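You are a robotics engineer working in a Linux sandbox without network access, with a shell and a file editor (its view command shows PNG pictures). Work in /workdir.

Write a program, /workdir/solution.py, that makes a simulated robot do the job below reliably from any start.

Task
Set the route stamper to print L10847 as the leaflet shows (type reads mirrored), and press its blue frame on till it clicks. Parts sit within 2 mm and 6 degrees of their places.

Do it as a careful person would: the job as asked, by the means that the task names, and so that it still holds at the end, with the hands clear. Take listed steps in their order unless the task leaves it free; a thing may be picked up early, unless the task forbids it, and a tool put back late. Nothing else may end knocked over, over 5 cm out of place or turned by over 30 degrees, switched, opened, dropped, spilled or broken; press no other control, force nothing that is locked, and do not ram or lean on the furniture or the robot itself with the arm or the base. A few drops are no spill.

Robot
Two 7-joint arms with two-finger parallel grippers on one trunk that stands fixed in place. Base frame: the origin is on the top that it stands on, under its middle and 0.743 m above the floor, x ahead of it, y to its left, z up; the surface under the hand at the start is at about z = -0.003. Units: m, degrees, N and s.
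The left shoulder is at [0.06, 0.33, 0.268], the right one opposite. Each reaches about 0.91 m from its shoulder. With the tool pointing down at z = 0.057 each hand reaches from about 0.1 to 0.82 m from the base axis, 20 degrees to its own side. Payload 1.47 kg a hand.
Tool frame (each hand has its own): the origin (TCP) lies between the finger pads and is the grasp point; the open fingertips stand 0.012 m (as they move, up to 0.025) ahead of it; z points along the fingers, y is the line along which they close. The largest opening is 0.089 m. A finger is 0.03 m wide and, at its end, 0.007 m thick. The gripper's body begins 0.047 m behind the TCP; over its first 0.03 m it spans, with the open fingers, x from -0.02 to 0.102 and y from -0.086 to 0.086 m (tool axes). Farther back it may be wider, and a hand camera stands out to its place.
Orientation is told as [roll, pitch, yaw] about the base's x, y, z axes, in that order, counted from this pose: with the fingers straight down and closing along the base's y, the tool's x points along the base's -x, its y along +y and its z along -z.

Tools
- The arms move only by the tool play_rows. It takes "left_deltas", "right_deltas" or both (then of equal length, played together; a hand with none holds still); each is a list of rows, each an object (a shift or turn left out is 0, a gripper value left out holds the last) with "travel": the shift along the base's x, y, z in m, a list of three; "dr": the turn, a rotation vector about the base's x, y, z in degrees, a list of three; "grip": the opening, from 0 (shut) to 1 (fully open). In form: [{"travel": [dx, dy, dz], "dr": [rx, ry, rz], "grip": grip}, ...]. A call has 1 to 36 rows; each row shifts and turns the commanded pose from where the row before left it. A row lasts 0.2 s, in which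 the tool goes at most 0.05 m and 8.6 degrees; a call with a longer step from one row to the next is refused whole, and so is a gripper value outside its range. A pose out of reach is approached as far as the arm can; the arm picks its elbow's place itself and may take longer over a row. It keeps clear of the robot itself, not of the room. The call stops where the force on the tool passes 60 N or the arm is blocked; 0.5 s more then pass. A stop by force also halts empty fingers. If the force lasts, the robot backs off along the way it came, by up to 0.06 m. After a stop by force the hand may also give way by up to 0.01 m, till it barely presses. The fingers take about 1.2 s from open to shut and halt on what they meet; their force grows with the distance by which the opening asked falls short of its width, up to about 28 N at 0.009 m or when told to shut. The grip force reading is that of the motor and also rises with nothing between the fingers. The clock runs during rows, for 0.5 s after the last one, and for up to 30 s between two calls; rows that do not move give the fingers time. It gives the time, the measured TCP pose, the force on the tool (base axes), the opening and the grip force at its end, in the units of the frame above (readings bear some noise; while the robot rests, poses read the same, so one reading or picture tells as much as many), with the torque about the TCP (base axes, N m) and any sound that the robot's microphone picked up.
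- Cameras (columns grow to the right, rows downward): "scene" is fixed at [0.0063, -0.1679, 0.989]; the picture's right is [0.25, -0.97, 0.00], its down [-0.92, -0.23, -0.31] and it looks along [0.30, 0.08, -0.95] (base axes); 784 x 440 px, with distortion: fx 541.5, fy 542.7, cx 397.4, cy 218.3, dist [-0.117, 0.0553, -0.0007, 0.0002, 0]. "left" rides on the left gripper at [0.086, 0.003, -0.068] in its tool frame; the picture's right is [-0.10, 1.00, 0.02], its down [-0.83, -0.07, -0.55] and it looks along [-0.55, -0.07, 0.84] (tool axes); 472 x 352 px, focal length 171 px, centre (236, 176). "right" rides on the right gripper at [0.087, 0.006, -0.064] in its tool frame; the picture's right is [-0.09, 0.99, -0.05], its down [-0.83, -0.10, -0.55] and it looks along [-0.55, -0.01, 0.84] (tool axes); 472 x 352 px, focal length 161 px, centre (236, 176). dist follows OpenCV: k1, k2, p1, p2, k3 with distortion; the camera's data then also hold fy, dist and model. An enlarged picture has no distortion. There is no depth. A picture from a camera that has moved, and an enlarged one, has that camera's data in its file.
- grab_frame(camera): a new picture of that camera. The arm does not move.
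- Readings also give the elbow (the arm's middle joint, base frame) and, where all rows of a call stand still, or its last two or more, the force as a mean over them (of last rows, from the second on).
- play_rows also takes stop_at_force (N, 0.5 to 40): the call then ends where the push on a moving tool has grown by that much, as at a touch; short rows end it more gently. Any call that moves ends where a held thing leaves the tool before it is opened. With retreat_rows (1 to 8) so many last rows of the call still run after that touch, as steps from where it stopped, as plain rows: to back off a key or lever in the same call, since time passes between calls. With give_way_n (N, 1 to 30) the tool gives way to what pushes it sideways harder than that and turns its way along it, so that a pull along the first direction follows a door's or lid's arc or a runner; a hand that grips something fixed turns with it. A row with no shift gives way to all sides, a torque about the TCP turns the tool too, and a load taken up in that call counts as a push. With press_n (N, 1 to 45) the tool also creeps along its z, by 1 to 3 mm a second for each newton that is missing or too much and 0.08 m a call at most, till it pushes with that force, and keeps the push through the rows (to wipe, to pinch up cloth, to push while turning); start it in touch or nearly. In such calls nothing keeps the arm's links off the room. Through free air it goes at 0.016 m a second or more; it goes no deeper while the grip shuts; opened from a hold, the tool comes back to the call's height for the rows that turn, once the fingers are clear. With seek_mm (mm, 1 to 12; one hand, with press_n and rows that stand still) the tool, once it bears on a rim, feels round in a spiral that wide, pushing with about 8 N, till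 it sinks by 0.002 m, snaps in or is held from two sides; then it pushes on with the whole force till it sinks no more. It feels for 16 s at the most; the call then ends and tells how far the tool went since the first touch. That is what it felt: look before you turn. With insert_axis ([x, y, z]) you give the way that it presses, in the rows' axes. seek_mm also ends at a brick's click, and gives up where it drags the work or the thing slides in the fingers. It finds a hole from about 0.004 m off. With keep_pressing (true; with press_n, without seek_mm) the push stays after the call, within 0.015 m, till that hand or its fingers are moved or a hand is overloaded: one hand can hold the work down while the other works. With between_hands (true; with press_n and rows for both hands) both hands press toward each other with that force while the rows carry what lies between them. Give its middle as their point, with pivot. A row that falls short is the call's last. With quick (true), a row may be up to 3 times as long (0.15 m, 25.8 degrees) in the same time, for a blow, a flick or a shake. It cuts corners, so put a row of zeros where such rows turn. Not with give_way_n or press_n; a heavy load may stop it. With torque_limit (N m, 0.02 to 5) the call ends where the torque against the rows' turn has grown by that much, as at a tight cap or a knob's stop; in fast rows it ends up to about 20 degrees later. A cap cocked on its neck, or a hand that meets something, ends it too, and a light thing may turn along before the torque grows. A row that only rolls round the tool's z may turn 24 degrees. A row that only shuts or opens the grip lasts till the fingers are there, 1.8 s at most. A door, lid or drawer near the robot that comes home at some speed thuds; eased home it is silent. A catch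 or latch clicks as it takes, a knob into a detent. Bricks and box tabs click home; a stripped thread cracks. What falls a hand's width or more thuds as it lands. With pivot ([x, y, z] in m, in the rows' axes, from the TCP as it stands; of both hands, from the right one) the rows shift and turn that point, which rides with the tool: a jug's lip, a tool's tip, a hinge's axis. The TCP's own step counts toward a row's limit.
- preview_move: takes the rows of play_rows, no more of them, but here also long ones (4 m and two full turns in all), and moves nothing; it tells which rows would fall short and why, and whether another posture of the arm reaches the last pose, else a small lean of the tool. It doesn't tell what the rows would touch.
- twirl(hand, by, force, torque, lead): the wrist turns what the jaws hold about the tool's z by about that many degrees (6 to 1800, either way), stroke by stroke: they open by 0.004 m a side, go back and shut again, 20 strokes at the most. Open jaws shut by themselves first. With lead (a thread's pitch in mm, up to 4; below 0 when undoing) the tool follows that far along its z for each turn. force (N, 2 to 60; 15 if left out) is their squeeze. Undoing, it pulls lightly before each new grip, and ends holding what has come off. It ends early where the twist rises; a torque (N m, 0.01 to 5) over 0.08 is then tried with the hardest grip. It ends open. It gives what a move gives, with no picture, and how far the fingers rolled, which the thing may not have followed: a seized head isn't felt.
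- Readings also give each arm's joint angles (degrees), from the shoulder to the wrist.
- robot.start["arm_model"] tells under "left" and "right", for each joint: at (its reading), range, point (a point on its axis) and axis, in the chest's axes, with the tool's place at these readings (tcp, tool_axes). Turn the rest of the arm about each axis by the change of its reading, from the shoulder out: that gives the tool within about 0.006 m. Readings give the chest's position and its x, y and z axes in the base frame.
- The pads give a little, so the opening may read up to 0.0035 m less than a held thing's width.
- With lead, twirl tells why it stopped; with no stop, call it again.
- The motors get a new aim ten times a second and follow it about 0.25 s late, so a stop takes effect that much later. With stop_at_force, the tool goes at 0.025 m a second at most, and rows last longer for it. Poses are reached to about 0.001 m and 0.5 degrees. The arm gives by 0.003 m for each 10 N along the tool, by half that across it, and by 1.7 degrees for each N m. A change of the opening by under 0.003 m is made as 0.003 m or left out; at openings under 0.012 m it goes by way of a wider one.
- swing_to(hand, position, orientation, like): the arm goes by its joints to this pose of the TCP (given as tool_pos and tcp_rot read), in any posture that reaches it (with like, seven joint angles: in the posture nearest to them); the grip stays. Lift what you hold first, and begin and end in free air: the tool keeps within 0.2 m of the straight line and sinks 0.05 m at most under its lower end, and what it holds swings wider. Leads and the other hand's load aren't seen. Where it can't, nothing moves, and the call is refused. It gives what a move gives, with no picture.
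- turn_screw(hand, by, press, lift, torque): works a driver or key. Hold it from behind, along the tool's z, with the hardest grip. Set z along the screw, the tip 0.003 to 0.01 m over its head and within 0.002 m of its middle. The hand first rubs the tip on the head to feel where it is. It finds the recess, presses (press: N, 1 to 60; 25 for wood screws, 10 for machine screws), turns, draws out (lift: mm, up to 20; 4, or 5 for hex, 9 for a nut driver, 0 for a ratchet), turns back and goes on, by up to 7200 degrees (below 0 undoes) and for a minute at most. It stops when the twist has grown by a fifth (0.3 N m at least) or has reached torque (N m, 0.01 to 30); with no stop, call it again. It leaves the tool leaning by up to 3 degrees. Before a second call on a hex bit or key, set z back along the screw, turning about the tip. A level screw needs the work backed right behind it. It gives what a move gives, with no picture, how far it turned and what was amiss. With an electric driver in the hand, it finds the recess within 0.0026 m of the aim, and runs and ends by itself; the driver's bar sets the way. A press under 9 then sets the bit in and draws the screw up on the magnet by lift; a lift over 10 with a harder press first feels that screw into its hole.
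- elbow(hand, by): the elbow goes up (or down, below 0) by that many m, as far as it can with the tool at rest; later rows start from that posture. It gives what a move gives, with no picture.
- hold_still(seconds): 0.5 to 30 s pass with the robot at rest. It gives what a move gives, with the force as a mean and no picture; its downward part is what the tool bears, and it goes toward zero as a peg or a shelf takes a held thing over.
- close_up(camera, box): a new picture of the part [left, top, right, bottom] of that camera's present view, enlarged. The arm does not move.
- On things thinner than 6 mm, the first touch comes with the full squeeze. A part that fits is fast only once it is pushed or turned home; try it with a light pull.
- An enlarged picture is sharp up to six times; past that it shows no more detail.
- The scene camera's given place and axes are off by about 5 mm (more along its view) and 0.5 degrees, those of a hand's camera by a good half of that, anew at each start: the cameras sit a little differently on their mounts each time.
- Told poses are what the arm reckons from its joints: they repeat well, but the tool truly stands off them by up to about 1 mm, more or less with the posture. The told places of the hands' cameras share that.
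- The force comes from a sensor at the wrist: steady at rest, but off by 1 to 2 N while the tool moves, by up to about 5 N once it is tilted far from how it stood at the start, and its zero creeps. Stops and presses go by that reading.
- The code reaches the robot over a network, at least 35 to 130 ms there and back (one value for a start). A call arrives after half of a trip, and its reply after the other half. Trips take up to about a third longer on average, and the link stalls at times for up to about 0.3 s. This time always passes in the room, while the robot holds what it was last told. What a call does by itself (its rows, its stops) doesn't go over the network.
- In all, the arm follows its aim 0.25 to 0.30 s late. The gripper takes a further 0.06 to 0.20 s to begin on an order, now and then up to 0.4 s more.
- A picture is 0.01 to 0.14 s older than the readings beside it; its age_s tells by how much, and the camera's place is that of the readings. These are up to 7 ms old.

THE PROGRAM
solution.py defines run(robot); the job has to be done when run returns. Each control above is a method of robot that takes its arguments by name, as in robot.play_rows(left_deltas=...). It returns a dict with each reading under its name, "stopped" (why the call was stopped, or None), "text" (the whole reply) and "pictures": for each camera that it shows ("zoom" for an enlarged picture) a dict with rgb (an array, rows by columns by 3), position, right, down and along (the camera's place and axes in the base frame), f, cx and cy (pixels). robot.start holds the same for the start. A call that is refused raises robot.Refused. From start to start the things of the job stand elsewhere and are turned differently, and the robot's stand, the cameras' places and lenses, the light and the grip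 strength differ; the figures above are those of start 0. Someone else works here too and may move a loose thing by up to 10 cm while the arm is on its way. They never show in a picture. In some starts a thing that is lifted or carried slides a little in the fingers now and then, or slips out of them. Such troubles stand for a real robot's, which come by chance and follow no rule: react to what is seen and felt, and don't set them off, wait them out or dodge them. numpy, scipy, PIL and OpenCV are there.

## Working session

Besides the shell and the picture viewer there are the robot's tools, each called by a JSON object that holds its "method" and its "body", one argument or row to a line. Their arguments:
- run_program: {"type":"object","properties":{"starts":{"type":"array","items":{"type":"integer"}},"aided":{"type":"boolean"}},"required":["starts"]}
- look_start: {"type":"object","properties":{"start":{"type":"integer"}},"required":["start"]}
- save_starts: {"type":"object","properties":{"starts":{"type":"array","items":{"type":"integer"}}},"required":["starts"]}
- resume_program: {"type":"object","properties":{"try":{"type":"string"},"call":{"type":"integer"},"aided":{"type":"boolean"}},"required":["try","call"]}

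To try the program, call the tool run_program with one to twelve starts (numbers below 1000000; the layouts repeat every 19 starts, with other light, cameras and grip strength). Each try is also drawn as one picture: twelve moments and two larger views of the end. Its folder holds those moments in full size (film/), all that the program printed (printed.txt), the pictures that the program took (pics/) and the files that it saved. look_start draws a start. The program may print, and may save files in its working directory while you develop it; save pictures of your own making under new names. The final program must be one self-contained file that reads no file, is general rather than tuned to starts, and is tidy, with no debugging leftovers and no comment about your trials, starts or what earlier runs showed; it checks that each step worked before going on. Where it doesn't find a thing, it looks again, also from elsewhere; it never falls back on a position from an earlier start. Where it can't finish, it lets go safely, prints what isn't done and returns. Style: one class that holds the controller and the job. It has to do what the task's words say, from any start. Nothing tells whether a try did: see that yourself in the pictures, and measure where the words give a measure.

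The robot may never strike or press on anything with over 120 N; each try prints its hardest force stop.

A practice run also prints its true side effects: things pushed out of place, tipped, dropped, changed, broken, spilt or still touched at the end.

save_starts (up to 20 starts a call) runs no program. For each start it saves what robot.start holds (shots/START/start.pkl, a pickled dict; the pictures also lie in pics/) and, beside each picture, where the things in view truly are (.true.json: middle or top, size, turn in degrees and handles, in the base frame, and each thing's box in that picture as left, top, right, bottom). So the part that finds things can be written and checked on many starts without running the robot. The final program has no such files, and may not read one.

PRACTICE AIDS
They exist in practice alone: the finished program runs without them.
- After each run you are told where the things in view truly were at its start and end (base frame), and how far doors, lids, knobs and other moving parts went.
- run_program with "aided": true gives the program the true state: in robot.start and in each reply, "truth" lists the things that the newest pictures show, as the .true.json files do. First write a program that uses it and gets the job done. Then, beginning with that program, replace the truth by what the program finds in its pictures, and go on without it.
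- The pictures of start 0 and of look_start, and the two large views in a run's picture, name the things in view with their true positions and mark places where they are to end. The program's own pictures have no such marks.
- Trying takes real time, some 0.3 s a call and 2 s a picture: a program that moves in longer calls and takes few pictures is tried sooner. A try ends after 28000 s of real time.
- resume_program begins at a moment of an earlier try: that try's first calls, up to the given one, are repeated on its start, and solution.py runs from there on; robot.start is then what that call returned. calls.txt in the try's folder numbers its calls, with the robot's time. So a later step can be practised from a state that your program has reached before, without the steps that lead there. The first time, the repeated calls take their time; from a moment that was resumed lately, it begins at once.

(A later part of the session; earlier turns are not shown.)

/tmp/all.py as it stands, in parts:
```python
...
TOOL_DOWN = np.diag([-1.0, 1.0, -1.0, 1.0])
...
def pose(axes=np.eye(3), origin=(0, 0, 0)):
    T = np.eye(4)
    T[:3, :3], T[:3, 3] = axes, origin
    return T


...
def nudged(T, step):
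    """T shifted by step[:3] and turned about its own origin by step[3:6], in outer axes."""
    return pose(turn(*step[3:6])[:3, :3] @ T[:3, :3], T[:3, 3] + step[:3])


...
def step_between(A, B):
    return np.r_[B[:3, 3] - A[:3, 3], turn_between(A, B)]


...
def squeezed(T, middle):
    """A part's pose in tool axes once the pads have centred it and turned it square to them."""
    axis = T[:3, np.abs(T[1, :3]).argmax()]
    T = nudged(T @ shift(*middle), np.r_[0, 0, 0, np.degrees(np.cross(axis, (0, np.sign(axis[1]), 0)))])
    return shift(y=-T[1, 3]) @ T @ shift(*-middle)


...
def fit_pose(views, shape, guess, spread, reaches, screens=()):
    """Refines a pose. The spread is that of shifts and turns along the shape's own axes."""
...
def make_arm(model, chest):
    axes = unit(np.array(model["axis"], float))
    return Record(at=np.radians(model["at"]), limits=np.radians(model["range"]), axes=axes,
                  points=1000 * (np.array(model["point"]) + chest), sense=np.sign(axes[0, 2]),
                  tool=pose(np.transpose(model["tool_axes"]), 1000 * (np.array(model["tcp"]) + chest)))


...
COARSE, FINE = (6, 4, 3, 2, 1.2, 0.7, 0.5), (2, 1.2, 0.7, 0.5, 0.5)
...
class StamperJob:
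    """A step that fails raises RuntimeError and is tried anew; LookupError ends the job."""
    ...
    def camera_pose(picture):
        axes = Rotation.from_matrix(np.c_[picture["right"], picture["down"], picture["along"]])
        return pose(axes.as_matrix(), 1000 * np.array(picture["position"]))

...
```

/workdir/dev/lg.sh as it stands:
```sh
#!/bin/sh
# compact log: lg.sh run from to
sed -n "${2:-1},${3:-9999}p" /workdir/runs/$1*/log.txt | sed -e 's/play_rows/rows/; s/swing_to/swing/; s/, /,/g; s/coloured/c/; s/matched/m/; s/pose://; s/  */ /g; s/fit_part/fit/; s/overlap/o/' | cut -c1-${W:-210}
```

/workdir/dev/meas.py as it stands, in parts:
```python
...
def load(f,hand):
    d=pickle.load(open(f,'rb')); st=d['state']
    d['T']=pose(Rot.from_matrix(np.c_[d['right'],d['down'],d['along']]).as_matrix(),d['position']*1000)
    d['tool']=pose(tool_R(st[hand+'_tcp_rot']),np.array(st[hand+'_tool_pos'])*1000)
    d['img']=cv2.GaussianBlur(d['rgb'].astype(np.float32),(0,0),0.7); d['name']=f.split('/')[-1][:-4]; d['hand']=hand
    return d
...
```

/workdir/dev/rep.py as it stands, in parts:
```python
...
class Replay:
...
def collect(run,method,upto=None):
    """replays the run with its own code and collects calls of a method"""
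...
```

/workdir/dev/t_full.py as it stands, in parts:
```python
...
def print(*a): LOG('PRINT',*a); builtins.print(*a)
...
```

```bash
cd /workdir && wc -l runs/012_start3/log.txt && grep -n "try_part" runs/012_start3/log.txt && W=200 dev/lg.sh 012 300 400
```

```text
415 runs/012_start3/log.txt
61:try_part L -> True
100:try_part 1 -> True
139:try_part 0 -> True
179:try_part 8 -> True
219:try_part 4 -> True
259:try_part 7 -> True
REFUSED swing it found no way there; nothing moved
REFUSED swing it found no way there; nothing moved
 [232] rows right 279.7 [0.3816,-0.0081,0.2511] [0.1,-16.9,-99.7] [-120,-44,157,56,-175,-95,141] F [0.1,-0.5,-0.9] w 0.0507 
REFUSED swing it found no way there; nothing moved
REFUSED swing it found no way there; nothing moved
REFUSED swing it found no way there; nothing moved
REFUSED swing it found no way there; nothing moved
REFUSED swing it found no way there; nothing moved
REFUSED swing it found no way there; nothing moved
REFUSED swing it found no way there; nothing moved
 [240] rows right 281.9 [0.3813,-0.0088,0.2527] [0.1,-16.9,-99.7] [-120,-44,157,56,-175,-95,140] F [0.5,-0.1,-0.6] w 0.0507 
REFUSED swing it found no way there; nothing moved
 [242] rows right 282.9 [0.381,-0.0088,0.2535] [0.1,-16.9,-99.7] [-120,-44,157,56,-175,-95,140] F [0.5,-0.3,-1.0] w 0.0507 
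REFUSED swing it found no way there; nothing moved
 [244] rows right 284.0 [0.3799,-0.01,0.2552] [0.0,-16.3,-99.7] [-120,-43,157,57,-175,-95,140] F [0.5,0.0,-0.6] w 0.0507 
REFUSED swing it found no way there; nothing moved
 [246] rows right 288.6 [0.2497,-0.1007,0.2476] [0.3,-17.2,25.4] [-2,-28,42,131,-162,-54,5] F [0.1,0.6,-0.9] w 0.0507 
glide right -> True
spot_body right -> None
 [250] rows right 292.1 [0.3134,-0.1031,0.2631] [0.4,8.0,-25.1] [-76,-24,93,108,-150,-79,33] F [0.1,-0.2,-0.9] w 0.0507 
glide right -> True
spot_body right -> None
 [253] rows right 295.6 [0.3013,-0.3186,0.2638] [0.2,7.8,-62.7] [-66,-22,47,127,-158,-75,34] F [0.2,0.3,-0.7] w 0.0507 
glide right -> True
spot_body right -> None
 [256] rows right 300.4 [0.3155,0.1012,0.2638] [0.3,7.7,-10.6] [-110,-48,141,49,-146,-94,53] F [0.1,-0.1,-0.8] w 0.0507 
glide right -> False
REFUSED swing it found no way there; nothing moved
REFUSED swing it found no way there; nothing moved
REFUSED swing it found no way there; nothing moved
REFUSED swing it found no way there; nothing moved
REFUSED swing it found no way there; nothing moved
REFUSED swing it found no way there; nothing moved
 [263] rows right 302.5 [0.315,0.1015,0.266] [0.3,7.7,-10.6] [-110,-48,141,49,-146,-95,53] F [0.1,0.1,-0.7] w 0.0507 
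REFUSED swing it found no way there; nothing moved
 [265] rows right 303.5 [0.3149,0.1016,0.2659] [0.3,7.7,-10.6] [-110,-48,141,49,-146,-95,53] F [0.1,-0.1,-0.7] w 0.0507 
REFUSED swing it found no way there; nothing moved
 [267] rows right 304.6 [0.3149,0.1016,0.2659] [0.3,7.7,-10.6] [-110,-48,141,49,-146,-95,53] F [-0.1,0.0,-0.8] w 0.0507 
glide right -> False
REFUSED swing it found no way there; nothing moved
REFUSED swing it found no way there; nothing moved
REFUSED swing it found no way there; nothing moved
REFUSED swing it found no way there; nothing moved
REFUSED swing it found no way there; nothing moved
REFUSED swing it found no way there; nothing moved
 [274] rows right 306.6 [0.3149,0.1016,0.266] [0.3,7.7,-10.6] [-110,-48,141,49,-146,-95,53] F [0.2,0.1,-1.1] w 0.0507 
REFUSED swing it found no way there; nothing moved
 [276] rows right 307.6 [0.3149,0.1016,0.2659] [0.3,7.7,-10.6] [-110,-48,141,49,-146,-95,53] F [0.3,-0.1,-0.9] w 0.0507 
REFUSED swing it found no way there; nothing moved
 [278] rows right 308.7 [0.3149,0.1016,0.266] [0.3,7.7,-10.6] [-110,-48,141,49,-146,-95,53] F [-0.1,-0.1,-1.0] w 0.0507 
REFUSED swing it found no way there; nothing moved
 [280] rows right 313.7 [0.3443,-0.1674,0.2484] [0.2,-17.0,114.6] [-106,-4,119,114,-158,-69,-110] F [-0.2,0.3,-1.1] w 0.0507 
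glide right -> True
spot_body right -> None
 [282] rows right 317.2 [0.2865,-0.3883,0.2473] [-0.3,-16.8,77.3] [-162,19,139,131,-175,-66,-100] F [0.2,-0.3,-1.1] w 0.0507 
glide right -> True
spot_body right -> None
 [286] rows right 323.1 [0.3663,0.0795,0.2482] [-0.3,-16.8,132.7] [-120,-42,148,61,-142,-85,-102] F [-0.1,0.1,-0.7] w 0.0507 
glide right -> True
spot_body right -> None
 [291] rows right 325.7 [0.2848,0.1346,0.2475] [-0.2,-17.3,143.7] [-110,-44,148,59,-141,-86,-102] F [0.3,-0.7,-0.7] w 0.0507 
glide right -> False
REFUSED swing it found no way there; nothing moved
REFUSED swing it found no way there; nothing moved
REFUSED swing it found no way there; nothing moved
REFUSED swing it found no way there; nothing moved
 [296] rows right 327.7 [0.2868,0.1339,0.2787] [-0.4,-17.8,143.1] [-111,-45,146,52,-139,-92,-100] F [0.3,-5.9,-8.3] w 0.0507 
REFUSED swing it found no way there; nothing moved
 [298] rows right 328.7 [0.2868,0.1339,0.2786] [-0.3,-17.8,143.1] [-111,-45,146,51,-139,-92,-100] F [0.4,-5.9,-8.6] w 0.0507 
REFUSED swing it found no way there; nothing moved
 [300] rows right 329.7 [0.2868,0.1339,0.2786] [-0.3,-17.8,143.1] [-111,-45,146,51,-139,-92,-100] F [0.6,-5.7,-8.6] w 0.0507 
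REFUSED swing it found no way there; nothing moved
 [302] rows right 330.8 [0.2868,0.1339,0.2787] [-0.3,-17.8,143.1] [-111,-45,146,51,-139,-92,-100] F [0.4,-6.1,-8.5] w 0.0507 
REFUSED swing it found no way there; nothing moved
 [304] rows right 338.8 [0.3522,-0.0137,0.2516] [0.4,-16.2,-119.6] [-110,-42,140,66,-162,-94,152] F [-0.2,-0.3,-0.7] w 0.0507 
 [305] rows right 340.3 [0.3559,-0.0224,0.2499] [-0.2,-16.0,-134.2] [-113,-41,140,68,-159,-95,164] F [0.3,-0.2,-0.9] w 0.0507 
glide right -> True
spot_body right -> None
 [310] rows right 344.6 [0.3873,-0.2819,0.2475] [0.5,-17.0,-173.0] [-120,-34,105,100,-155,-88,152] F [0.1,-0.4,-0.6] w 0.0507 
glide right -> True
spot_body right -> None
 [314] rows right 348.5 [0.3605,-0.0242,0.247] [0.4,-16.6,-144.6] [-119,-41,147,67,-161,-95,175] F [0.2,-0.3,-0.8] w 0.0507 
glide right -> False
REFUSED swing it found no way there; nothing moved
REFUSED swing it found no way there; nothing moved
REFUSED swing it found no way there; nothing moved
REFUSED swing it found no way there; nothing moved
REFUSED swing it found no way there; nothing moved
REFUSED swing it found no way there; nothing moved
 [321] rows right 350.4 [0.3593,-0.0255,0.2499] [0.4,-16.7,-144.6] [-118,-40,147,67,-161,-95,175] F [0.6,-0.2,-0.9] w 0.0507 
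REFUSED swing it found no way there; nothing moved
 [323] rows right 351.4 [0.3588,-0.0257,0.2529] [0.4,-16.7,-144.6] [-118,-40,147,67,-161,-95,175] F [0.0,-0.3,-0.7] w 0.0507 
REFUSED swing it found no way there; nothing moved
 [325] rows right 352.4 [0.3579,-0.0269,0.2557] [0.0,-16.4,-144.5] [-118,-39,146,68,-161,-95,175] F [0.3,-0.3,-0.7] w 0.0507 
REFUSED swing it found no way there; nothing moved
 [327] rows right 353.4 [0.358,-0.0269,0.2579] [0.3,-16.0,-144.1] [-118,-39,146,68,-161,-95,175] F [0.1,-0.6,-0.8] w 0.0507 
REFUSED swing it found no way there; nothing moved
 [329] rows right 354.5 [0.3568,-0.0275,0.2606] [0.3,-16.0,-144.0] [-118,-39,146,68,-161,-95,175] F [0.2,-0.2,-0.1] w 0.0507 
REFUSED swing it found no way there; nothing moved
 [331] rows right 360.3 [0.2224,-0.1343,0.2473] [-0.1,-16.8,24.7] [7,-35,32,138,-163,-56,5] F [0.4,0.1,-1.3] w 0.0507 
glide right -> True
```

View /workdir/runs/012_start3/film.png

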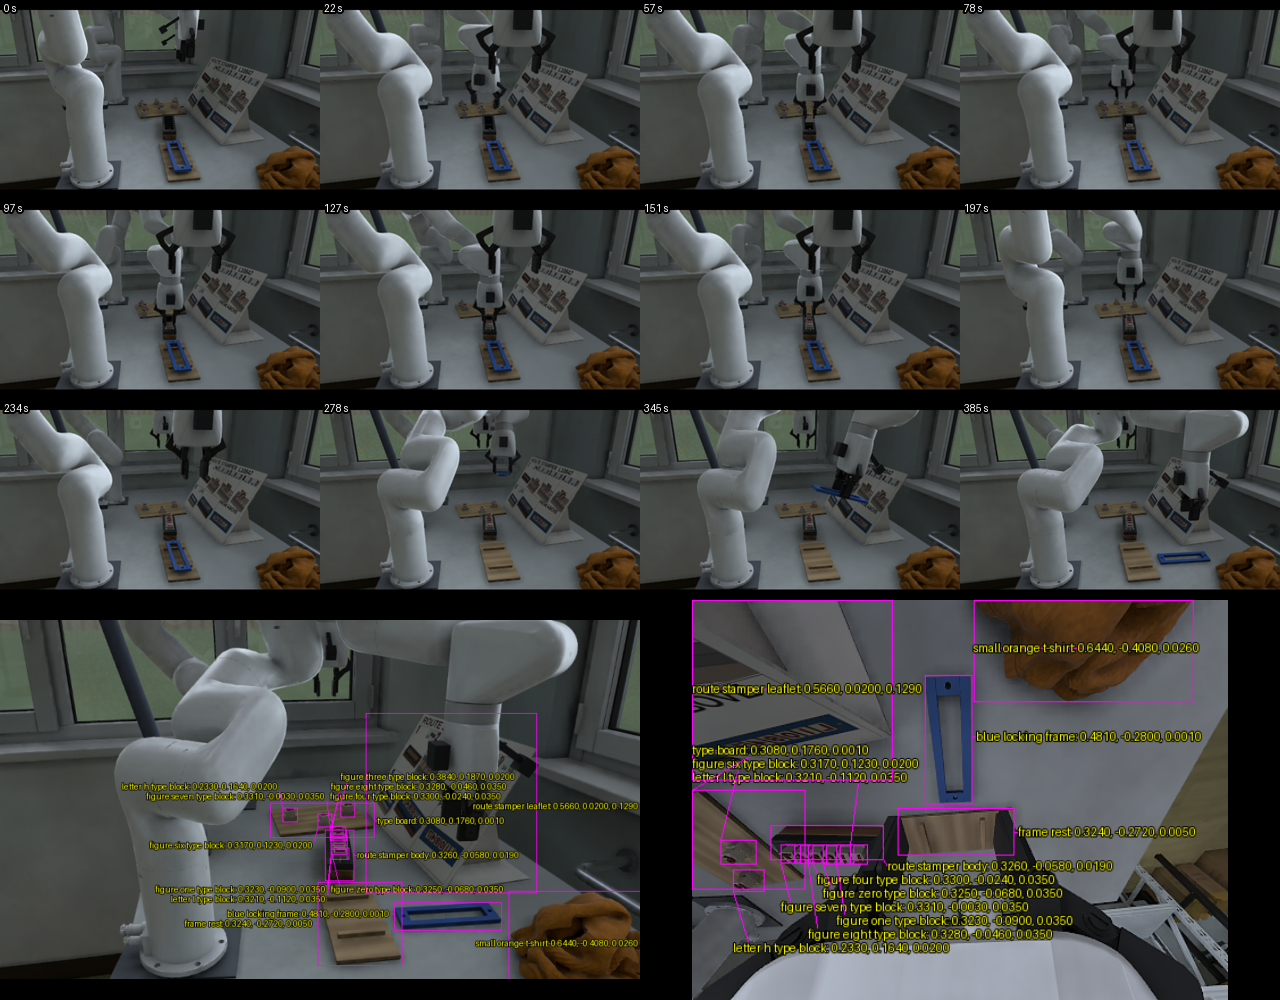

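```bash
cd /workdir && W=220 dev/lg.sh 012 219 299; python3 -c "
import pickle;s=pickle.load(open('shots/3/start.pkl','rb'))
for h in ('left','right'): print(s['arm_model'][h])"
```

```text
try_part 4 -> True
is_seated 7 -> False
plan 7 -> {hold:(-5.3,0.0,40.4) yaw 180.0 tilt 180.0 width:24.38 cost:1.98 hand:left name:7}
 [171] rows right 197.1 [0.3303,-0.0183,0.1458] [-0.2,0.0,-94.9] [43,-4,6,136,1,48,-37] F [0.5,0.0,-0.4] w 0.0324 
 [172] swing right 199.5 [0.3298,-0.4004,0.3305] [0.0,0.1,-90.1] [-14,-39,0,134,0,85,-104] F [0.3,-0.1,-0.2] w 0.0324 
 [173] swing left 201.0 [0.2961,0.2372,0.1457] [-1.4,0.4,82.4] [3,-43,19,166,16,55,-89] F [0.7,0.1,0.2] w 0.0324 
 [174] rows left 202.7 [0.2969,0.2366,0.0891] [-1.3,0.4,82.4] [4,-33,21,171,18,40,-89] F [0.0,0.2,-0.2] w 0.0324 
read_block -> {(298.8,240.3,4.4) yaw 82.7 tilt 0.4 c:0.97 m:0.90 name:7 o:0.90}
forget 7 -> None
fit 7 -> {(298.9,240.5,4.0) yaw 82.5 tilt 0.8 c:0.97 m:0.89}
fit 7 -> {(298.6,240.3,4.6) yaw 83.0 tilt 0.0 c:0.91 m:0.85}
plan 7 -> {hold:(-5.3,0.0,40.4) yaw 180.0 tilt 180.0 width:24.38 cost:1.81 hand:left name:7}
 [178] rows left 204.8 [0.297,0.2366,0.0892] [-1.4,0.4,82.4] [4,-33,21,171,18,40,-89] F [0.0,0.1,-0.2] w 0.0357 
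 [179] rows left 206.1 [0.2982,0.2346,0.0882] [0.2,0.0,82.9] [3,-31,22,169,17,41,-87] F [0.3,0.5,-0.2] w 0.0357 
 [180] rows left 209.4 [0.298,0.2348,0.0447] [0.2,0.0,82.9] [3,-20,24,171,17,28,-87] F [0.5,0.0,-0.1] w 0.0357 
fit 7 -> {(298.5,240.2,4.7) yaw 82.9 tilt 0.4 c:0.97 m:0.91}
fit 7 -> {(298.5,240.2,4.8) yaw 82.9 tilt 0.0 c:0.93 m:0.88}
 [182] rows left 211.6 [0.2979,0.2349,0.0447] [0.2,0.0,82.9] [3,-20,24,171,17,28,-87] F [0.3,0.3,-0.1] w 0.0243 
fit 7 -> {(298.2,240.5,4.3) yaw 82.8 tilt 0.8 c:0.98 m:0.88}
 load [6.15,-0.1,-40.2] [-0.55,0.6,-0.13] bias [0.0,0.0,0.0] [0.0,0.0,0.0]
 [184] rows left 213.2 [0.2982,0.235,0.1045] [0.2,0.0,82.9] [3,-34,22,168,17,46,-88] F [0.3,0.4,-0.5] w 0.0243 
 [185] rows left 219.3 [0.3316,0.0038,0.1036] [0.7,-0.2,-94.5] [-45,-35,93,134,45,53,103] F [0.1,0.3,-0.4] w 0.0243 
glide left -> True
fit 7 -> {(331.9,-2.9,63.4) yaw -94.6 tilt 0.9 c:0.89 m:0.82}
 load [5.3,-0.04,-40.03] [-0.47,0.48,-0.02] bias [-0.86,0.0,0.24] [0.0,-0.6,0.0]
fit body -> {(326.5,-56.6,33.1) yaw -95.3 tilt 0.0 c:0.77 m:0.75}
view_seat -> True
 [189] rows left 221.1 [0.3317,0.0043,0.0832] [0.7,-0.2,-95.1] [-49,-35,98,135,47,50,101] F [0.4,0.2,-0.1] w 0.0243 
fit 7 -> {(332.2,-2.1,43.4) yaw -95.0 tilt 0.8 c:0.90 m:0.80}
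 load [5.02,-0.13,-39.8] [-0.57,0.37,0.05] bias [-0.86,0.0,0.24] [0.0,-0.6,0.0]
fit body -> {(326.7,-56.6,33.1) yaw -95.2 tilt 0.0 c:0.70 m:0.80}
view_seat -> True
 [193] rows left 222.6 [0.3317,0.0033,0.0767] [0.7,-0.2,-95.1] [-50,-35,99,135,48,49,101] F [0.4,0.4,-0.1] w 0.0243 
 [194] rows left 225.2 [0.3319,0.0033,0.0601] [0.7,-0.2,-95.1] [-53,-36,104,135,50,47,99] F [0.5,0.2,-0.3] w 0.0243 
 [195] rows left 226.9 [0.3319,0.0033,0.06] [0.7,-0.2,-95.1] [-53,-36,104,135,50,47,99] F [0.5,0.2,0.1] w 0.0324 
 [196] rows left 228.0 [0.3319,0.0036,0.0892] [0.8,-0.2,-95.1] [-48,-35,96,134,46,51,102] F [0.6,-0.1,-0.3] w 0.0324 
fit 7 -> {(331.8,-3.6,19.6) yaw -95.3 tilt 0.3 c:0.99 m:0.87}
fit 7 -> {(331.9,-3.5,19.6) yaw -95.1 tilt 0.0 c:0.99 m:0.87}
 SEAT 7 [1.7,0.37,-0.46] [-0.0,0.01,0.06]
is_seated 7 -> True
try_part 7 -> True
 [198] rows left 229.5 [0.3309,0.0036,0.1464] [0.8,-0.2,-95.1] [-39,-34,83,132,41,59,105] F [0.5,0.0,-0.2] w 0.0324 
 [199] swing left 234.1 [0.3304,0.2492,0.3301] [-0.1,-0.1,90.0] [-14,-42,21,133,14,87,-90] F [0.5,0.3,0.1] w 0.0324 
 [200] swing right 235.4 [0.3013,-0.3183,0.2631] [-0.2,7.9,-62.9] [-2,-45,-1,148,6,81,-121] F [0.1,-0.1,0.1] w 0.0324 
spot_frame right -> (326.8,-270.9,10.9) yaw -87.6 tilt 9.8
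plan frame -> {hold:(0.0,0.0,24.0) yaw 180.0 tilt 180.0 width:50.90 cost:2.42 hand:right name:frame}
 [203] swing right 242.6 [0.303,-0.2711,0.1488] [9.8,-0.9,-87.5] [-45,-27,46,147,-153,-45,69] F [0.0,0.0,-0.4] w 0.0324 
 [204] rows right 244.3 [0.3126,-0.2706,0.0914] [9.8,-0.9,-87.5] [-54,-16,59,149,-155,-32,73] F [0.3,-0.3,-0.4] w 0.0324 
fit frame -> {(324.5,-272.8,13.5) yaw -87.5 tilt 0.3 c:0.80 m:0.80}
fit frame -> {(324.5,-272.8,13.7) yaw -87.5 tilt 0.0 c:0.78 m:0.78}
plan frame -> {hold:(0.0,0.0,24.0) yaw 180.0 tilt 180.0 width:50.90 cost:0.97 hand:right name:frame}
 [207] rows right 246.8 [0.3127,-0.2707,0.0915] [9.8,-0.9,-87.5] [-54,-16,59,149,-155,-32,73] F [0.0,0.0,-0.4] w 0.0615 
 [208] rows right 248.3 [0.3247,-0.2727,0.0847] [0.1,0.2,-87.4] [-99,-15,102,139,-157,-40,72] F [0.1,-0.1,-0.3] w 0.0615 
 [209] rows right 251.8 [0.3243,-0.2733,0.0376] [0.1,0.2,-87.4] [-114,-21,115,142,-144,-34,59] F [0.0,-0.2,-0.2] w 0.0615 
fit frame -> {(324.2,-272.4,13.5) yaw -87.5 tilt 0.4 c:0.80 m:0.80}
fit frame -> {(324.2,-272.3,13.5) yaw -87.5 tilt 0.0 c:0.79 m:0.79}
 [211] rows right 253.8 [0.3243,-0.2733,0.0378] [0.1,0.2,-87.5] [-114,-21,115,142,-144,-34,59] F [0.3,-0.6,0.5] w 0.0507 
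 [212] rows right 255.3 [0.3242,-0.2732,0.0891] [0.1,0.2,-87.5] [-96,-16,98,139,-155,-41,70] F [-0.2,0.1,-1.0] w 0.0507 
 [213] rows right 258.4 [0.2656,-0.0525,0.0886] [0.1,0.3,-95.2] [-71,-34,107,126,-137,-52,105] F [0.4,0.2,-0.5] w 0.0507 
glide right -> True
 [215] rows right 260.9 [0.3873,-0.0627,0.0885] [0.2,0.3,-95.2] [-97,-46,115,106,-132,-61,93] F [0.1,-0.2,-0.7] w 0.0507 
glide right -> True
fit frame -> {(388.1,-62.5,64.5) yaw -95.0 tilt 0.5 c:0.91 m:0.91}
 load [-0.41,-0.01,-24.39] [0.33,-0.24,0.14] bias [0.0,0.0,0.0] [0.0,0.0,0.0]
fit body -> {(327.4,-58.1,33.5) yaw -94.9 tilt 0.0 c:0.53 m:0.54}
forget body -> None
view_seat -> False
 [218] rows right 264.3 [0.3401,-0.0698,0.2642] [0.0,8.0,-24.3] [-98,-22,121,96,-155,-79,43] F [0.3,-0.1,-0.9] w 0.0507 
glide right -> True
spot_body right -> None
 [220] rows right 269.7 [0.3714,-0.1337,0.247] [-0.1,-17.0,115.5] [-119,-12,132,106,-153,-71,-112] F [-0.1,-0.1,-0.7] w 0.0507 
glide right -> True
spot_body right -> None
 [223] rows right 277.6 [0.3825,-0.008,0.2479] [0.1,-16.8,-99.9] [-119,-45,153,57,-172,-95,139] F [0.3,-0.2,-0.8] w 0.0507 
glide right -> False
REFUSED swing it found no way there; nothing moved
REFUSED swing it found no way there; nothing moved
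REFUSED swing it found no way there; nothing moved
REFUSED swing it found no way there; nothing moved
REFUSED swing it found no way there; nothing moved
REFUSED swing it found no way there; nothing moved
{'at': [53.23, -27.02, -43.6, 132.36, -19.59, 69.03, -159.84], 'range': [[-175.0, 175.0], [-116.0, 118.0], [-175.0, 175.0], [-3.0, 181.0], [-175.0, 175.0], [-95.0, 178.0], [-175.0, 175.0]], 'point': [[0.06, 0.33, 0.0], [0.06, 0.33, 0.0], [-0.0197, 0.4366, 0.261], [0.0296, 0.4312, 0.2783], [0.3633, 0.3363, 0.2242], [0.3633, 0.3363, 0.2242], [0.4347, 0.3101, 0.1273]], 'axis': [[0.0, 0.0, -1.0], [0.8011, 0.5986, 0.0], [0.272, -0.364, -0.8908], [0.2124, 0.9256, -0.3133], [-0.8768, 0.3221, 0.3571], [0.3447, 0.9387, -0.0002], [-0.0008, 0.0005, 1.0]], 'slides': [False, False, False, False, False, False, False], 'tcp': [0.4349, 0.31, -0.0225], 'tool_axes': [[-1.0, 0.0, -0.0008], [0.0, 1.0, -0.0005], [0.0008, -0.0005, -1.0]]}
{'at': [35.01, -10.81, 4.06, 113.17, 0.8, 77.6, -141.16], 'range': [[-175.0, 175.0], [-116.0, 118.0], [-175.0, 175.0], [-3.0, 181.0], [-175.0, 175.0], [-95.0, 178.0], [-175.0, 175.0]], 'point': [[0.06, -0.33, 0.0], [0.06, -0.33, 0.0], [0.015, -0.3615, 0.2878], [0.055, -0.329, 0.2977], [0.3279, -0.108, 0.2999], [0.3279, -0.108, 0.2999], [0.3871, -0.0603, 0.2029]], 'axis': [[0.0, 0.0, 1.0], [-0.5737, 0.8191, 0.0], [-0.1536, -0.1076, 0.9823], [-0.6292, 0.7771, -0.0133], [0.7609, 0.6124, -0.2145], [-0.6269, 0.7791, 0.0004], [-0.0001, 0.0005, -1.0]], 'slides': [False, False, False, False, False, False, False], 'tcp': [0.3871, -0.0602, 0.0531], 'tool_axes': [[-1.0, 0.0003, 0.0001], [0.0003, 1.0, 0.0005], [-0.0001, 0.0005, -1.0]]}
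```

```bash
cd /workdir && cat > /tmp/a.py <<'E'
exec(open('dev/rep.py').read())
r=Replay('runs/012_start3')
def tool(o,h): return pose(Rotation.from_euler("xyz",o[h+"_tcp_rot"],degrees=True).as_matrix(),1000*np.array(o[h+"_tool_pos"]))@TOOL_DOWN
told={}
st=dict(r.start)
for i,(n,k,o) in enumerate(r.log):
    if not isinstance(o,dict): continue
    prev=dict(st); st.update(o)
    if n in('grab_frame','close_up'):
        h=k['camera']; p=list(o['pictures'].values())[0]; C=StamperJob.camera_pose(p)
        told.setdefault(h,inv(tool(st,h))@C)
        if i<3: print([x for x in o if x!='pictures'], {a:b for a,b in p.items() if a!='rgb'})
        if 174<i<200 or i<6: print(i+1,h,step_between(tool(st,h),C@inv(told[h])).round(2),step_between(tool(prev,h),tool(st,h)).round(2), o.get('clock'))
print(max((o['left_elbow'][1],i) for i,(n,k,o) in enumerate(r.log) if isinstance(o,dict) and 'left_elbow' in o), min((o['right_elbow'][1],i) for i,(n,k,o) in enumerate(r.log) if isinstance(o,dict) and 'right_elbow' in o))
print(r.log[193][2]['text'])
E
python3 /tmp/a.py
```

```text
['stopped', 'text', 'taken', 'truth'] {'position': array([0.3409, 0.3069, 0.3141]), 'right': array([-2.000e-04,  9.984e-01, -5.570e-02]), 'down': array([0.8869, 0.026 , 0.4612]), 'along': array([ 0.462 , -0.0494, -0.8855]), 'f': 168.0, 'cx': 236.0, 'cy': 176.0, 'age_s': 0.129}
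1 left [ 0.  0. -0.  0.  0. -0.] [0. 0. 0. 0. 0. 0.] None
['stopped', 'text', 'taken', 'truth'] {'position': array([ 0.3018, -0.0545,  0.3879]), 'right': array([0.0342, 0.9988, 0.0358]), 'down': array([ 0.8223, -0.0485,  0.567 ]), 'along': array([ 0.5679,  0.0101, -0.823 ]), 'f': 159.2, 'cx': 236.0, 'cy': 176.0, 'age_s': 0.124}
2 right [ 0.  0.  0. -0.  0.  0.] [0. 0. 0. 0. 0. 0.] None
['stopped', 'text', '3.26 times; it has an f, cx and cy of its own', 'truth'] {'position': array([0.3409, 0.3069, 0.3141]), 'right': array([-1.000e-04,  9.984e-01, -5.610e-02]), 'down': array([0.8868, 0.0261, 0.4613]), 'along': array([ 0.4621, -0.0498, -0.8854]), 'f': 547.4, 'cx': 457.6, 'cy': -114.1, 'age_s': 0.125}
3 left [ 0.01 -0.04  0.01 -0.02 -0.01 -0.01] [0. 0. 0. 0. 0. 0.] None
4 left [ 0.02 -0.04  0.02 -0.03 -0.01 -0.01] [0. 0. 0. 0. 0. 0.] None
5 right [-0.07  0.12  0.13 -0.   -0.02  0.01] [0. 0. 0. 0. 0. 0.] None
6 right [-0.07  0.12  0.13 -0.   -0.02  0.01] [0. 0. 0. 0. 0. 0.] None
176 left [-0.23 -0.07 -0.16 -0.15  0.03  0.02] [0. 0. 0. 0. 0. 0.] None
177 left [-0.22 -0.07 -0.06 -0.15  0.02  0.01] [0. 0. 0. 0. 0. 0.] None
181 left [-0.35 -0.43 -0.18 -0.11  0.03  0.  ] [0. 0. 0. 0. 0. 0.] None
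183 left [-0.36 -0.43 -0.17 -0.11  0.04  0.  ] [0. 0. 0. 0. 0. 0.] None
186 left [ 0.33 -0.4   0.12 -0.04 -0.11 -0.08] [0. 0. 0. 0. 0. 0.] None
187 left [ 0.32 -0.4   0.12 -0.03 -0.12 -0.1 ] [0. 0. 0. 0. 0. 0.] None
188 left [ 0.31 -0.4   0.12 -0.03 -0.12 -0.1 ] [0. 0. 0. 0. 0. 0.] None
190 left [ 0.62 -0.25  0.1  -0.02 -0.11  0.02] [0. 0. 0. 0. 0. 0.] None
191 left [ 0.62 -0.25  0.1  -0.02 -0.11  0.02] [0. 0. 0. 0. 0. 0.] None
192 left [ 0.62 -0.35  0.2  -0.02 -0.11  0.02] [0. 0. 0. 0. 0. 0.] None
197 left [ 0.4  -0.2  -0.14 -0.05 -0.01  0.01] [0. 0. 0. 0. 0. 0.] None
(0.4311, 8) (-0.3811, 281)
clock: 225.2
left_tool_pos: [0.3319, 0.0033, 0.0601]
left_tcp_rot: [0.7, -0.2, -95.1]
left_ft_force: [0.5, 0.2, -0.3]
left_mean force: [0.46, 0.16, -0.04]
left_ft_torque: [-0.03, 0.09, 0.0]
left_gripper_width: 0.0243
left_grasp_force: 25.2
left_joint angles: [-53.2, -36.0, 103.5, 134.9, 50.3, 47.4, 99.4]
left_elbow: [-0.0079, 0.154, 0.4978]
right_tool_pos: [0.3302, -0.4, 0.3303]
right_tcp_rot: [-0.1, 0.1, -90.0]
right_ft_force: [0.4, -0.4, -0.2]
right_mean force: [0.42, -0.16, -0.31]
right_ft_torque: [0.05, 0.07, 0.0]
right_gripper_width: 0.0324
right_grasp_force: 0.0
right_joint angles: [-14.4, -39.1, -0.1, 133.9, 0.0, 85.3, -104.5]
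right_elbow: [-0.0791, -0.2942, 0.5292]
left joints allow a turn about the tool's z of: [300.0, -80.0]
chest position: [0.0, 0.0001, 0.268]
chest axes: [[1.0, 0.0, 0.0], [0.0, 1.0, 0.0], [0.0, 0.0, 1.0]]
```

```bash
cd /workdir && cat > /tmp/a.py <<'E'
exec(open('dev/rep.py').read())
r=Replay('runs/012_start3',260)
def tool(o,h): return pose(Rotation.from_euler("xyz",o[h+"_tcp_rot"],degrees=True).as_matrix(),1000*np.array(o[h+"_tool_pos"]))@TOOL_DOWN
told={};cmd={};rows=[]
st=dict(r.start); moved=False
arm=make_arm(st['arm_model']['left'],st['chest position'])
for i,(n,k,o) in enumerate(r.log[:200]):
    if not isinstance(o,dict): continue
    st.update(o)
    if n=='swing_to':
        cmd[k['hand']]=pose(Rotation.from_euler("xyz",k['orientation'],degrees=True).as_matrix(),1000*np.array(k['position']))@TOOL_DOWN; moved=True
    if n=='play_rows':
        h='left' if 'left_deltas' in k else 'right'
        for row in k[h+'_deltas']:
            s=np.r_[1000*np.array(row.get('travel',[0,0,0])),row.get('dr',[0,0,0])]
            if h in cmd: cmd[h]=nudged(cmd[h],s)
            moved|=bool(s.any())
    if n in('grab_frame','close_up'):
        h=k['camera']; p=list(o['pictures'].values())[0]; C=StamperJob.camera_pose(p)
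        told.setdefault(h,inv(tool(st,h))@C)
        if h=='left' and h in cmd and moved:
            moved=False
            a=step_between(cmd[h],tool(st,h)); b=step_between(cmd[h],C@inv(told[h])); rows.append(np.r_[a,b])
            print(i+1,round(st['left_tcp_rot'][2]),a.round(2),b.round(2))
rows=np.array(rows); print(rows.std(0).round(2)); print((rows[:,:6]-rows[:,6:]).std(0).round(2))
E
python3 /tmp/a.py
```

```text
11 10 [ 1.45  1.2   0.83 -0.11  0.08 -0.23] [ 0.95  1.37  0.55 -0.12  0.1  -0.23]
15 14 [ 0.77  0.05 -0.64  0.1   0.03 -0.21] [ 0.58  0.49 -0.52  0.08  0.07 -0.19]
19 14 [-0.44  0.41  0.16  0.1   0.03 -0.21] [-0.71  0.78  0.43  0.11  0.06 -0.2 ]
24 -125 [-0.41  0.09 -0.24 -0.11  0.2  -0.11] [-0.09 -0.24 -0.28 -0.21  0.08 -0.12]
27 32 [-0.18 -0.53  0.15  0.22  0.02  0.15] [-0.56 -0.28  0.17  0.18  0.11  0.11]
43 52 [-0.01 -0.26 -0.34  0.07  0.12  0.02] [-0.29 -0.1  -0.66 -0.06  0.16 -0.  ]
49 52 [-0.01 -0.56 -0.54  0.09  0.1   0.12] [-0.43 -0.53 -0.78 -0.01  0.23  0.14]
54 -95 [-0.11 -0.26 -0.54  0.02 -0.07  0.22] [ 0.56 -0.45 -0.32  0.02 -0.22  0.22]
58 -95 [-0.01 -0.16 -0.24  0.36 -0.21  0.22] [ 0.41 -0.24  0.06  0.27 -0.27  0.22]
65 -95 [ 0.19 -0.26 -0.54 -0.21 -0.07  0.1 ] [ 0.91 -0.26 -0.03 -0.23 -0.18  0.1 ]
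69 89 [-0.5  -0.14 -0.17 -0.01  0.13  0.09] [-0.61 -0.17 -0.39 -0.2   0.14  0.07]
75 89 [ 0.4  -0.34 -0.37  0.07 -0.18 -0.21] [-0.06 -0.49 -0.35 -0.01 -0.08 -0.15]
80 -95 [ 0.4   0.06 -0.27 -0.19  0.1  -0.11] [ 0.83 -0.16 -0.28 -0.26 -0.02 -0.08]
84 -95 [-0.2  -0.54 -0.07  0.21  0.04 -0.11] [ 0.08 -0.46  0.16  0.13 -0.09 -0.09]
91 -95 [ 0.   -0.24 -0.77 -0.    0.01  0.19] [ 0.45 -0.06 -0.3  -0.02 -0.07  0.18]
95 -164 [-0.02 -0.56  0.09 -0.1  -0.04  0.18] [ 0.05 -1.03  0.16 -0.21 -0.08  0.16]
101 -164 [-0.42 -0.06 -0.11  0.07 -0.12 -0.21] [-0.13 -0.77  0.33 -0.06 -0.16 -0.19]
106 -95 [ 0.08 -0.56 -0.11  0.06  0.19 -0.11] [ 0.68 -0.67 -0.25 -0.01  0.08 -0.14]
110 -95 [ 0.28  0.14 -0.81 -0.04 -0.01 -0.01] [ 0.46  0.15 -0.57 -0.1  -0.1  -0.04]
117 -95 [-0.52 -0.06 -0.21 -0.14 -0.1  -0.11] [ 0.13 -0.14  0.06 -0.18 -0.19 -0.15]
121 -64 [-0.   -0.19 -0.28  0.01  0.01 -0.19] [ 0.38 -0.32 -0.05 -0.02 -0.05 -0.17]
127 -64 [ 0.1  -0.39 -0.28  0.02 -0.01  0.  ] [ 0.66 -0.38 -0.29  0.04 -0.04 -0.01]
132 -95 [ 0.1  -0.29 -0.28 -0.09 -0.01  0.2 ] [ 0.51 -0.45 -0.29 -0.17 -0.1   0.26]
136 -95 [-0.2  -0.49 -0.88  0.21  0.09  0.3 ] [ 0.24 -0.42 -0.43  0.15 -0.02  0.26]
143 -95 [-0.4   0.31 -0.28  0.01  0.13 -0.2 ] [ 0.29  0.09  0.05 -0.08  0.   -0.24]
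175 82 [-0.5  -0.31  0.02  0.1  -0.06  0.14] [-0.73 -0.38 -0.14 -0.05 -0.03  0.15]
181 83 [ 0.   -0.21 -0.28  0.09  0.17 -0.16] [-0.35 -0.64 -0.45 -0.03  0.21 -0.16]
186 -94 [ 0.   -0.31 -0.68 -0.29 -0.1   0.13] [ 0.33 -0.71 -0.55 -0.33 -0.2   0.05]
190 -95 [-0.1   0.29  0.02  0.11 -0.19  0.14] [ 0.52  0.04  0.12  0.09 -0.31  0.15]
197 -95 [ 0.2  -0.01  0.22 -0.   -0.19  0.14] [ 0.6  -0.21  0.09 -0.05 -0.21  0.14]
[0.4  0.36 0.35 0.14 0.11 0.17 0.48 0.46 0.32 0.14 0.14 0.16]
[0.39 0.24 0.23 0.05 0.08 0.03]
```

```bash
cd /workdir && cat > /tmp/a.py <<'E'
exec(open('dev/rep.py').read())
calls=collect('012','fit_part',216)
held=None
for c in calls:
    views,name,guess=c.a[:3]
    if name=='body': continue
    v=views[0]; sh=c.job.shapes[name]
    if c.load is None:
        held=squeezed(inv(v.tool)@c.out.pose,sh.middle); first=True; continue
    if first: print(name,'held',(TOOL_DOWN@held)[:3,3].round(2)); first=False
    g=v.tool@held
    scr=[(c.job.shapes[n],T) for n,T in c.things.items()]
    free=fit_pose([v],sh,g,(3,1,3,1,6,1),COARSE[2:],scr)
    lock=fit_pose([v],sh,g,(3,3,3,.01,.01,.01),FINE,scr)
    print('   free',step_between(TOOL_DOWN@held,TOOL_DOWN@inv(v.tool)@free.pose).round(2),round(free.coloured,2),round(free.matched,2),'lock',step_between(TOOL_DOWN@held,TOOL_DOWN@inv(v.tool)@lock.pose)[:3].round(2),round(lock.coloured,2),round(lock.matched,2))
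E
python3 /tmp/a.py
```

```text
L held [  5.35  -0.   -39.45]
   free [-0.11 -0.2   0.37 -0.35 -1.56 -0.04] 0.85 0.78 lock [ 0.07 -0.03 -0.21] 0.96 0.68
   free [ 0.45 -0.01 -0.94  0.05  1.68  0.02] 0.86 0.82 lock [-0.08  0.02 -0.06] 0.94 0.66
   free [ 0.13  0.04 -0.66  0.17  1.57  0.07] 0.9 0.84 lock [-0.25  0.    0.08] 0.93 0.71
1 held [  5.24   0.   -39.62]
   free [ 0.06  0.46 -0.25  0.84  0.05  0.67] 0.94 0.81 lock [ 0.02  0.02 -0.21] 0.93 0.79
   free [ 0.38  0.11 -0.75  0.12  0.99  0.09] 0.97 0.76 lock [-0.01  0.03 -0.15] 1.0 0.76
   free [-0.21  0.04 -0.1   0.02  0.39 -0.15] 0.99 0.84 lock [-0.26  0.02  0.04] 1.0 0.84
0 held [  4.98  -0.   -40.67]
   free [ 0.51 -0.07 -0.56 -0.36  0.71 -0.18] 0.84 0.67 lock [ 0.34  0.09 -0.22] 0.85 0.73
   free [ 0.28  0.01 -0.32 -0.15  0.66  0.14] 0.83 0.72 lock [ 0.15  0.04 -0.02] 0.85 0.71
   free [ 0.16 -0.01 -0.28 -0.16  0.65 -0.06] 0.84 0.74 lock [ 0.06  0.03 -0.  ] 0.8 0.77
8 held [  6.81  -0.   -40.13]
   free [ 0.02  0.05 -0.23  0.04 -0.24 -0.04] 0.76 0.74 lock [ 0.05  0.04 -0.34] 0.76 0.75
   free [-0.22 -0.02 -0.03 -0.08  0.1  -0.09] 0.61 0.59 lock [-0.24  0.03  0.  ] 0.62 0.61
   free [-0.08  0.   -0.34 -0.08  0.36 -0.1 ] 0.69 0.67 lock [-0.11  0.04 -0.24] 0.68 0.7
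4 held [  5.66  -0.   -40.75]
   free [ 0.37  0.02 -0.54  0.23  0.53  0.24] 0.94 0.81 lock [ 0.19 -0.04 -0.2 ] 0.93 0.86
   free [ 0.38 -0.04 -0.56  0.12  0.63  0.08] 0.9 0.71 lock [ 0.18 -0.05 -0.13] 0.9 0.75
   free [ 0.18  0.   -0.36  0.15  0.47  0.14] 0.91 0.78 lock [ 0.01 -0.02 -0.04] 0.89 0.82
7 held [  5.93  -0.   -39.76]
   free [ 0.22 -0.09 -0.44 -0.52  0.72 -0.1 ] 0.98 0.88 lock [ 0.14  0.14 -0.17] 0.96 0.85
   free [ 0.22 -0.   -0.53 -0.37  1.19  0.06] 0.89 0.83 lock [ 0.04  0.13 -0.08] 0.91 0.8
   free [-0.04 -0.09 -0.32 -0.5   1.11  0.09] 0.9 0.8 lock [-0.23  0.11  0.1 ] 0.87 0.84
```

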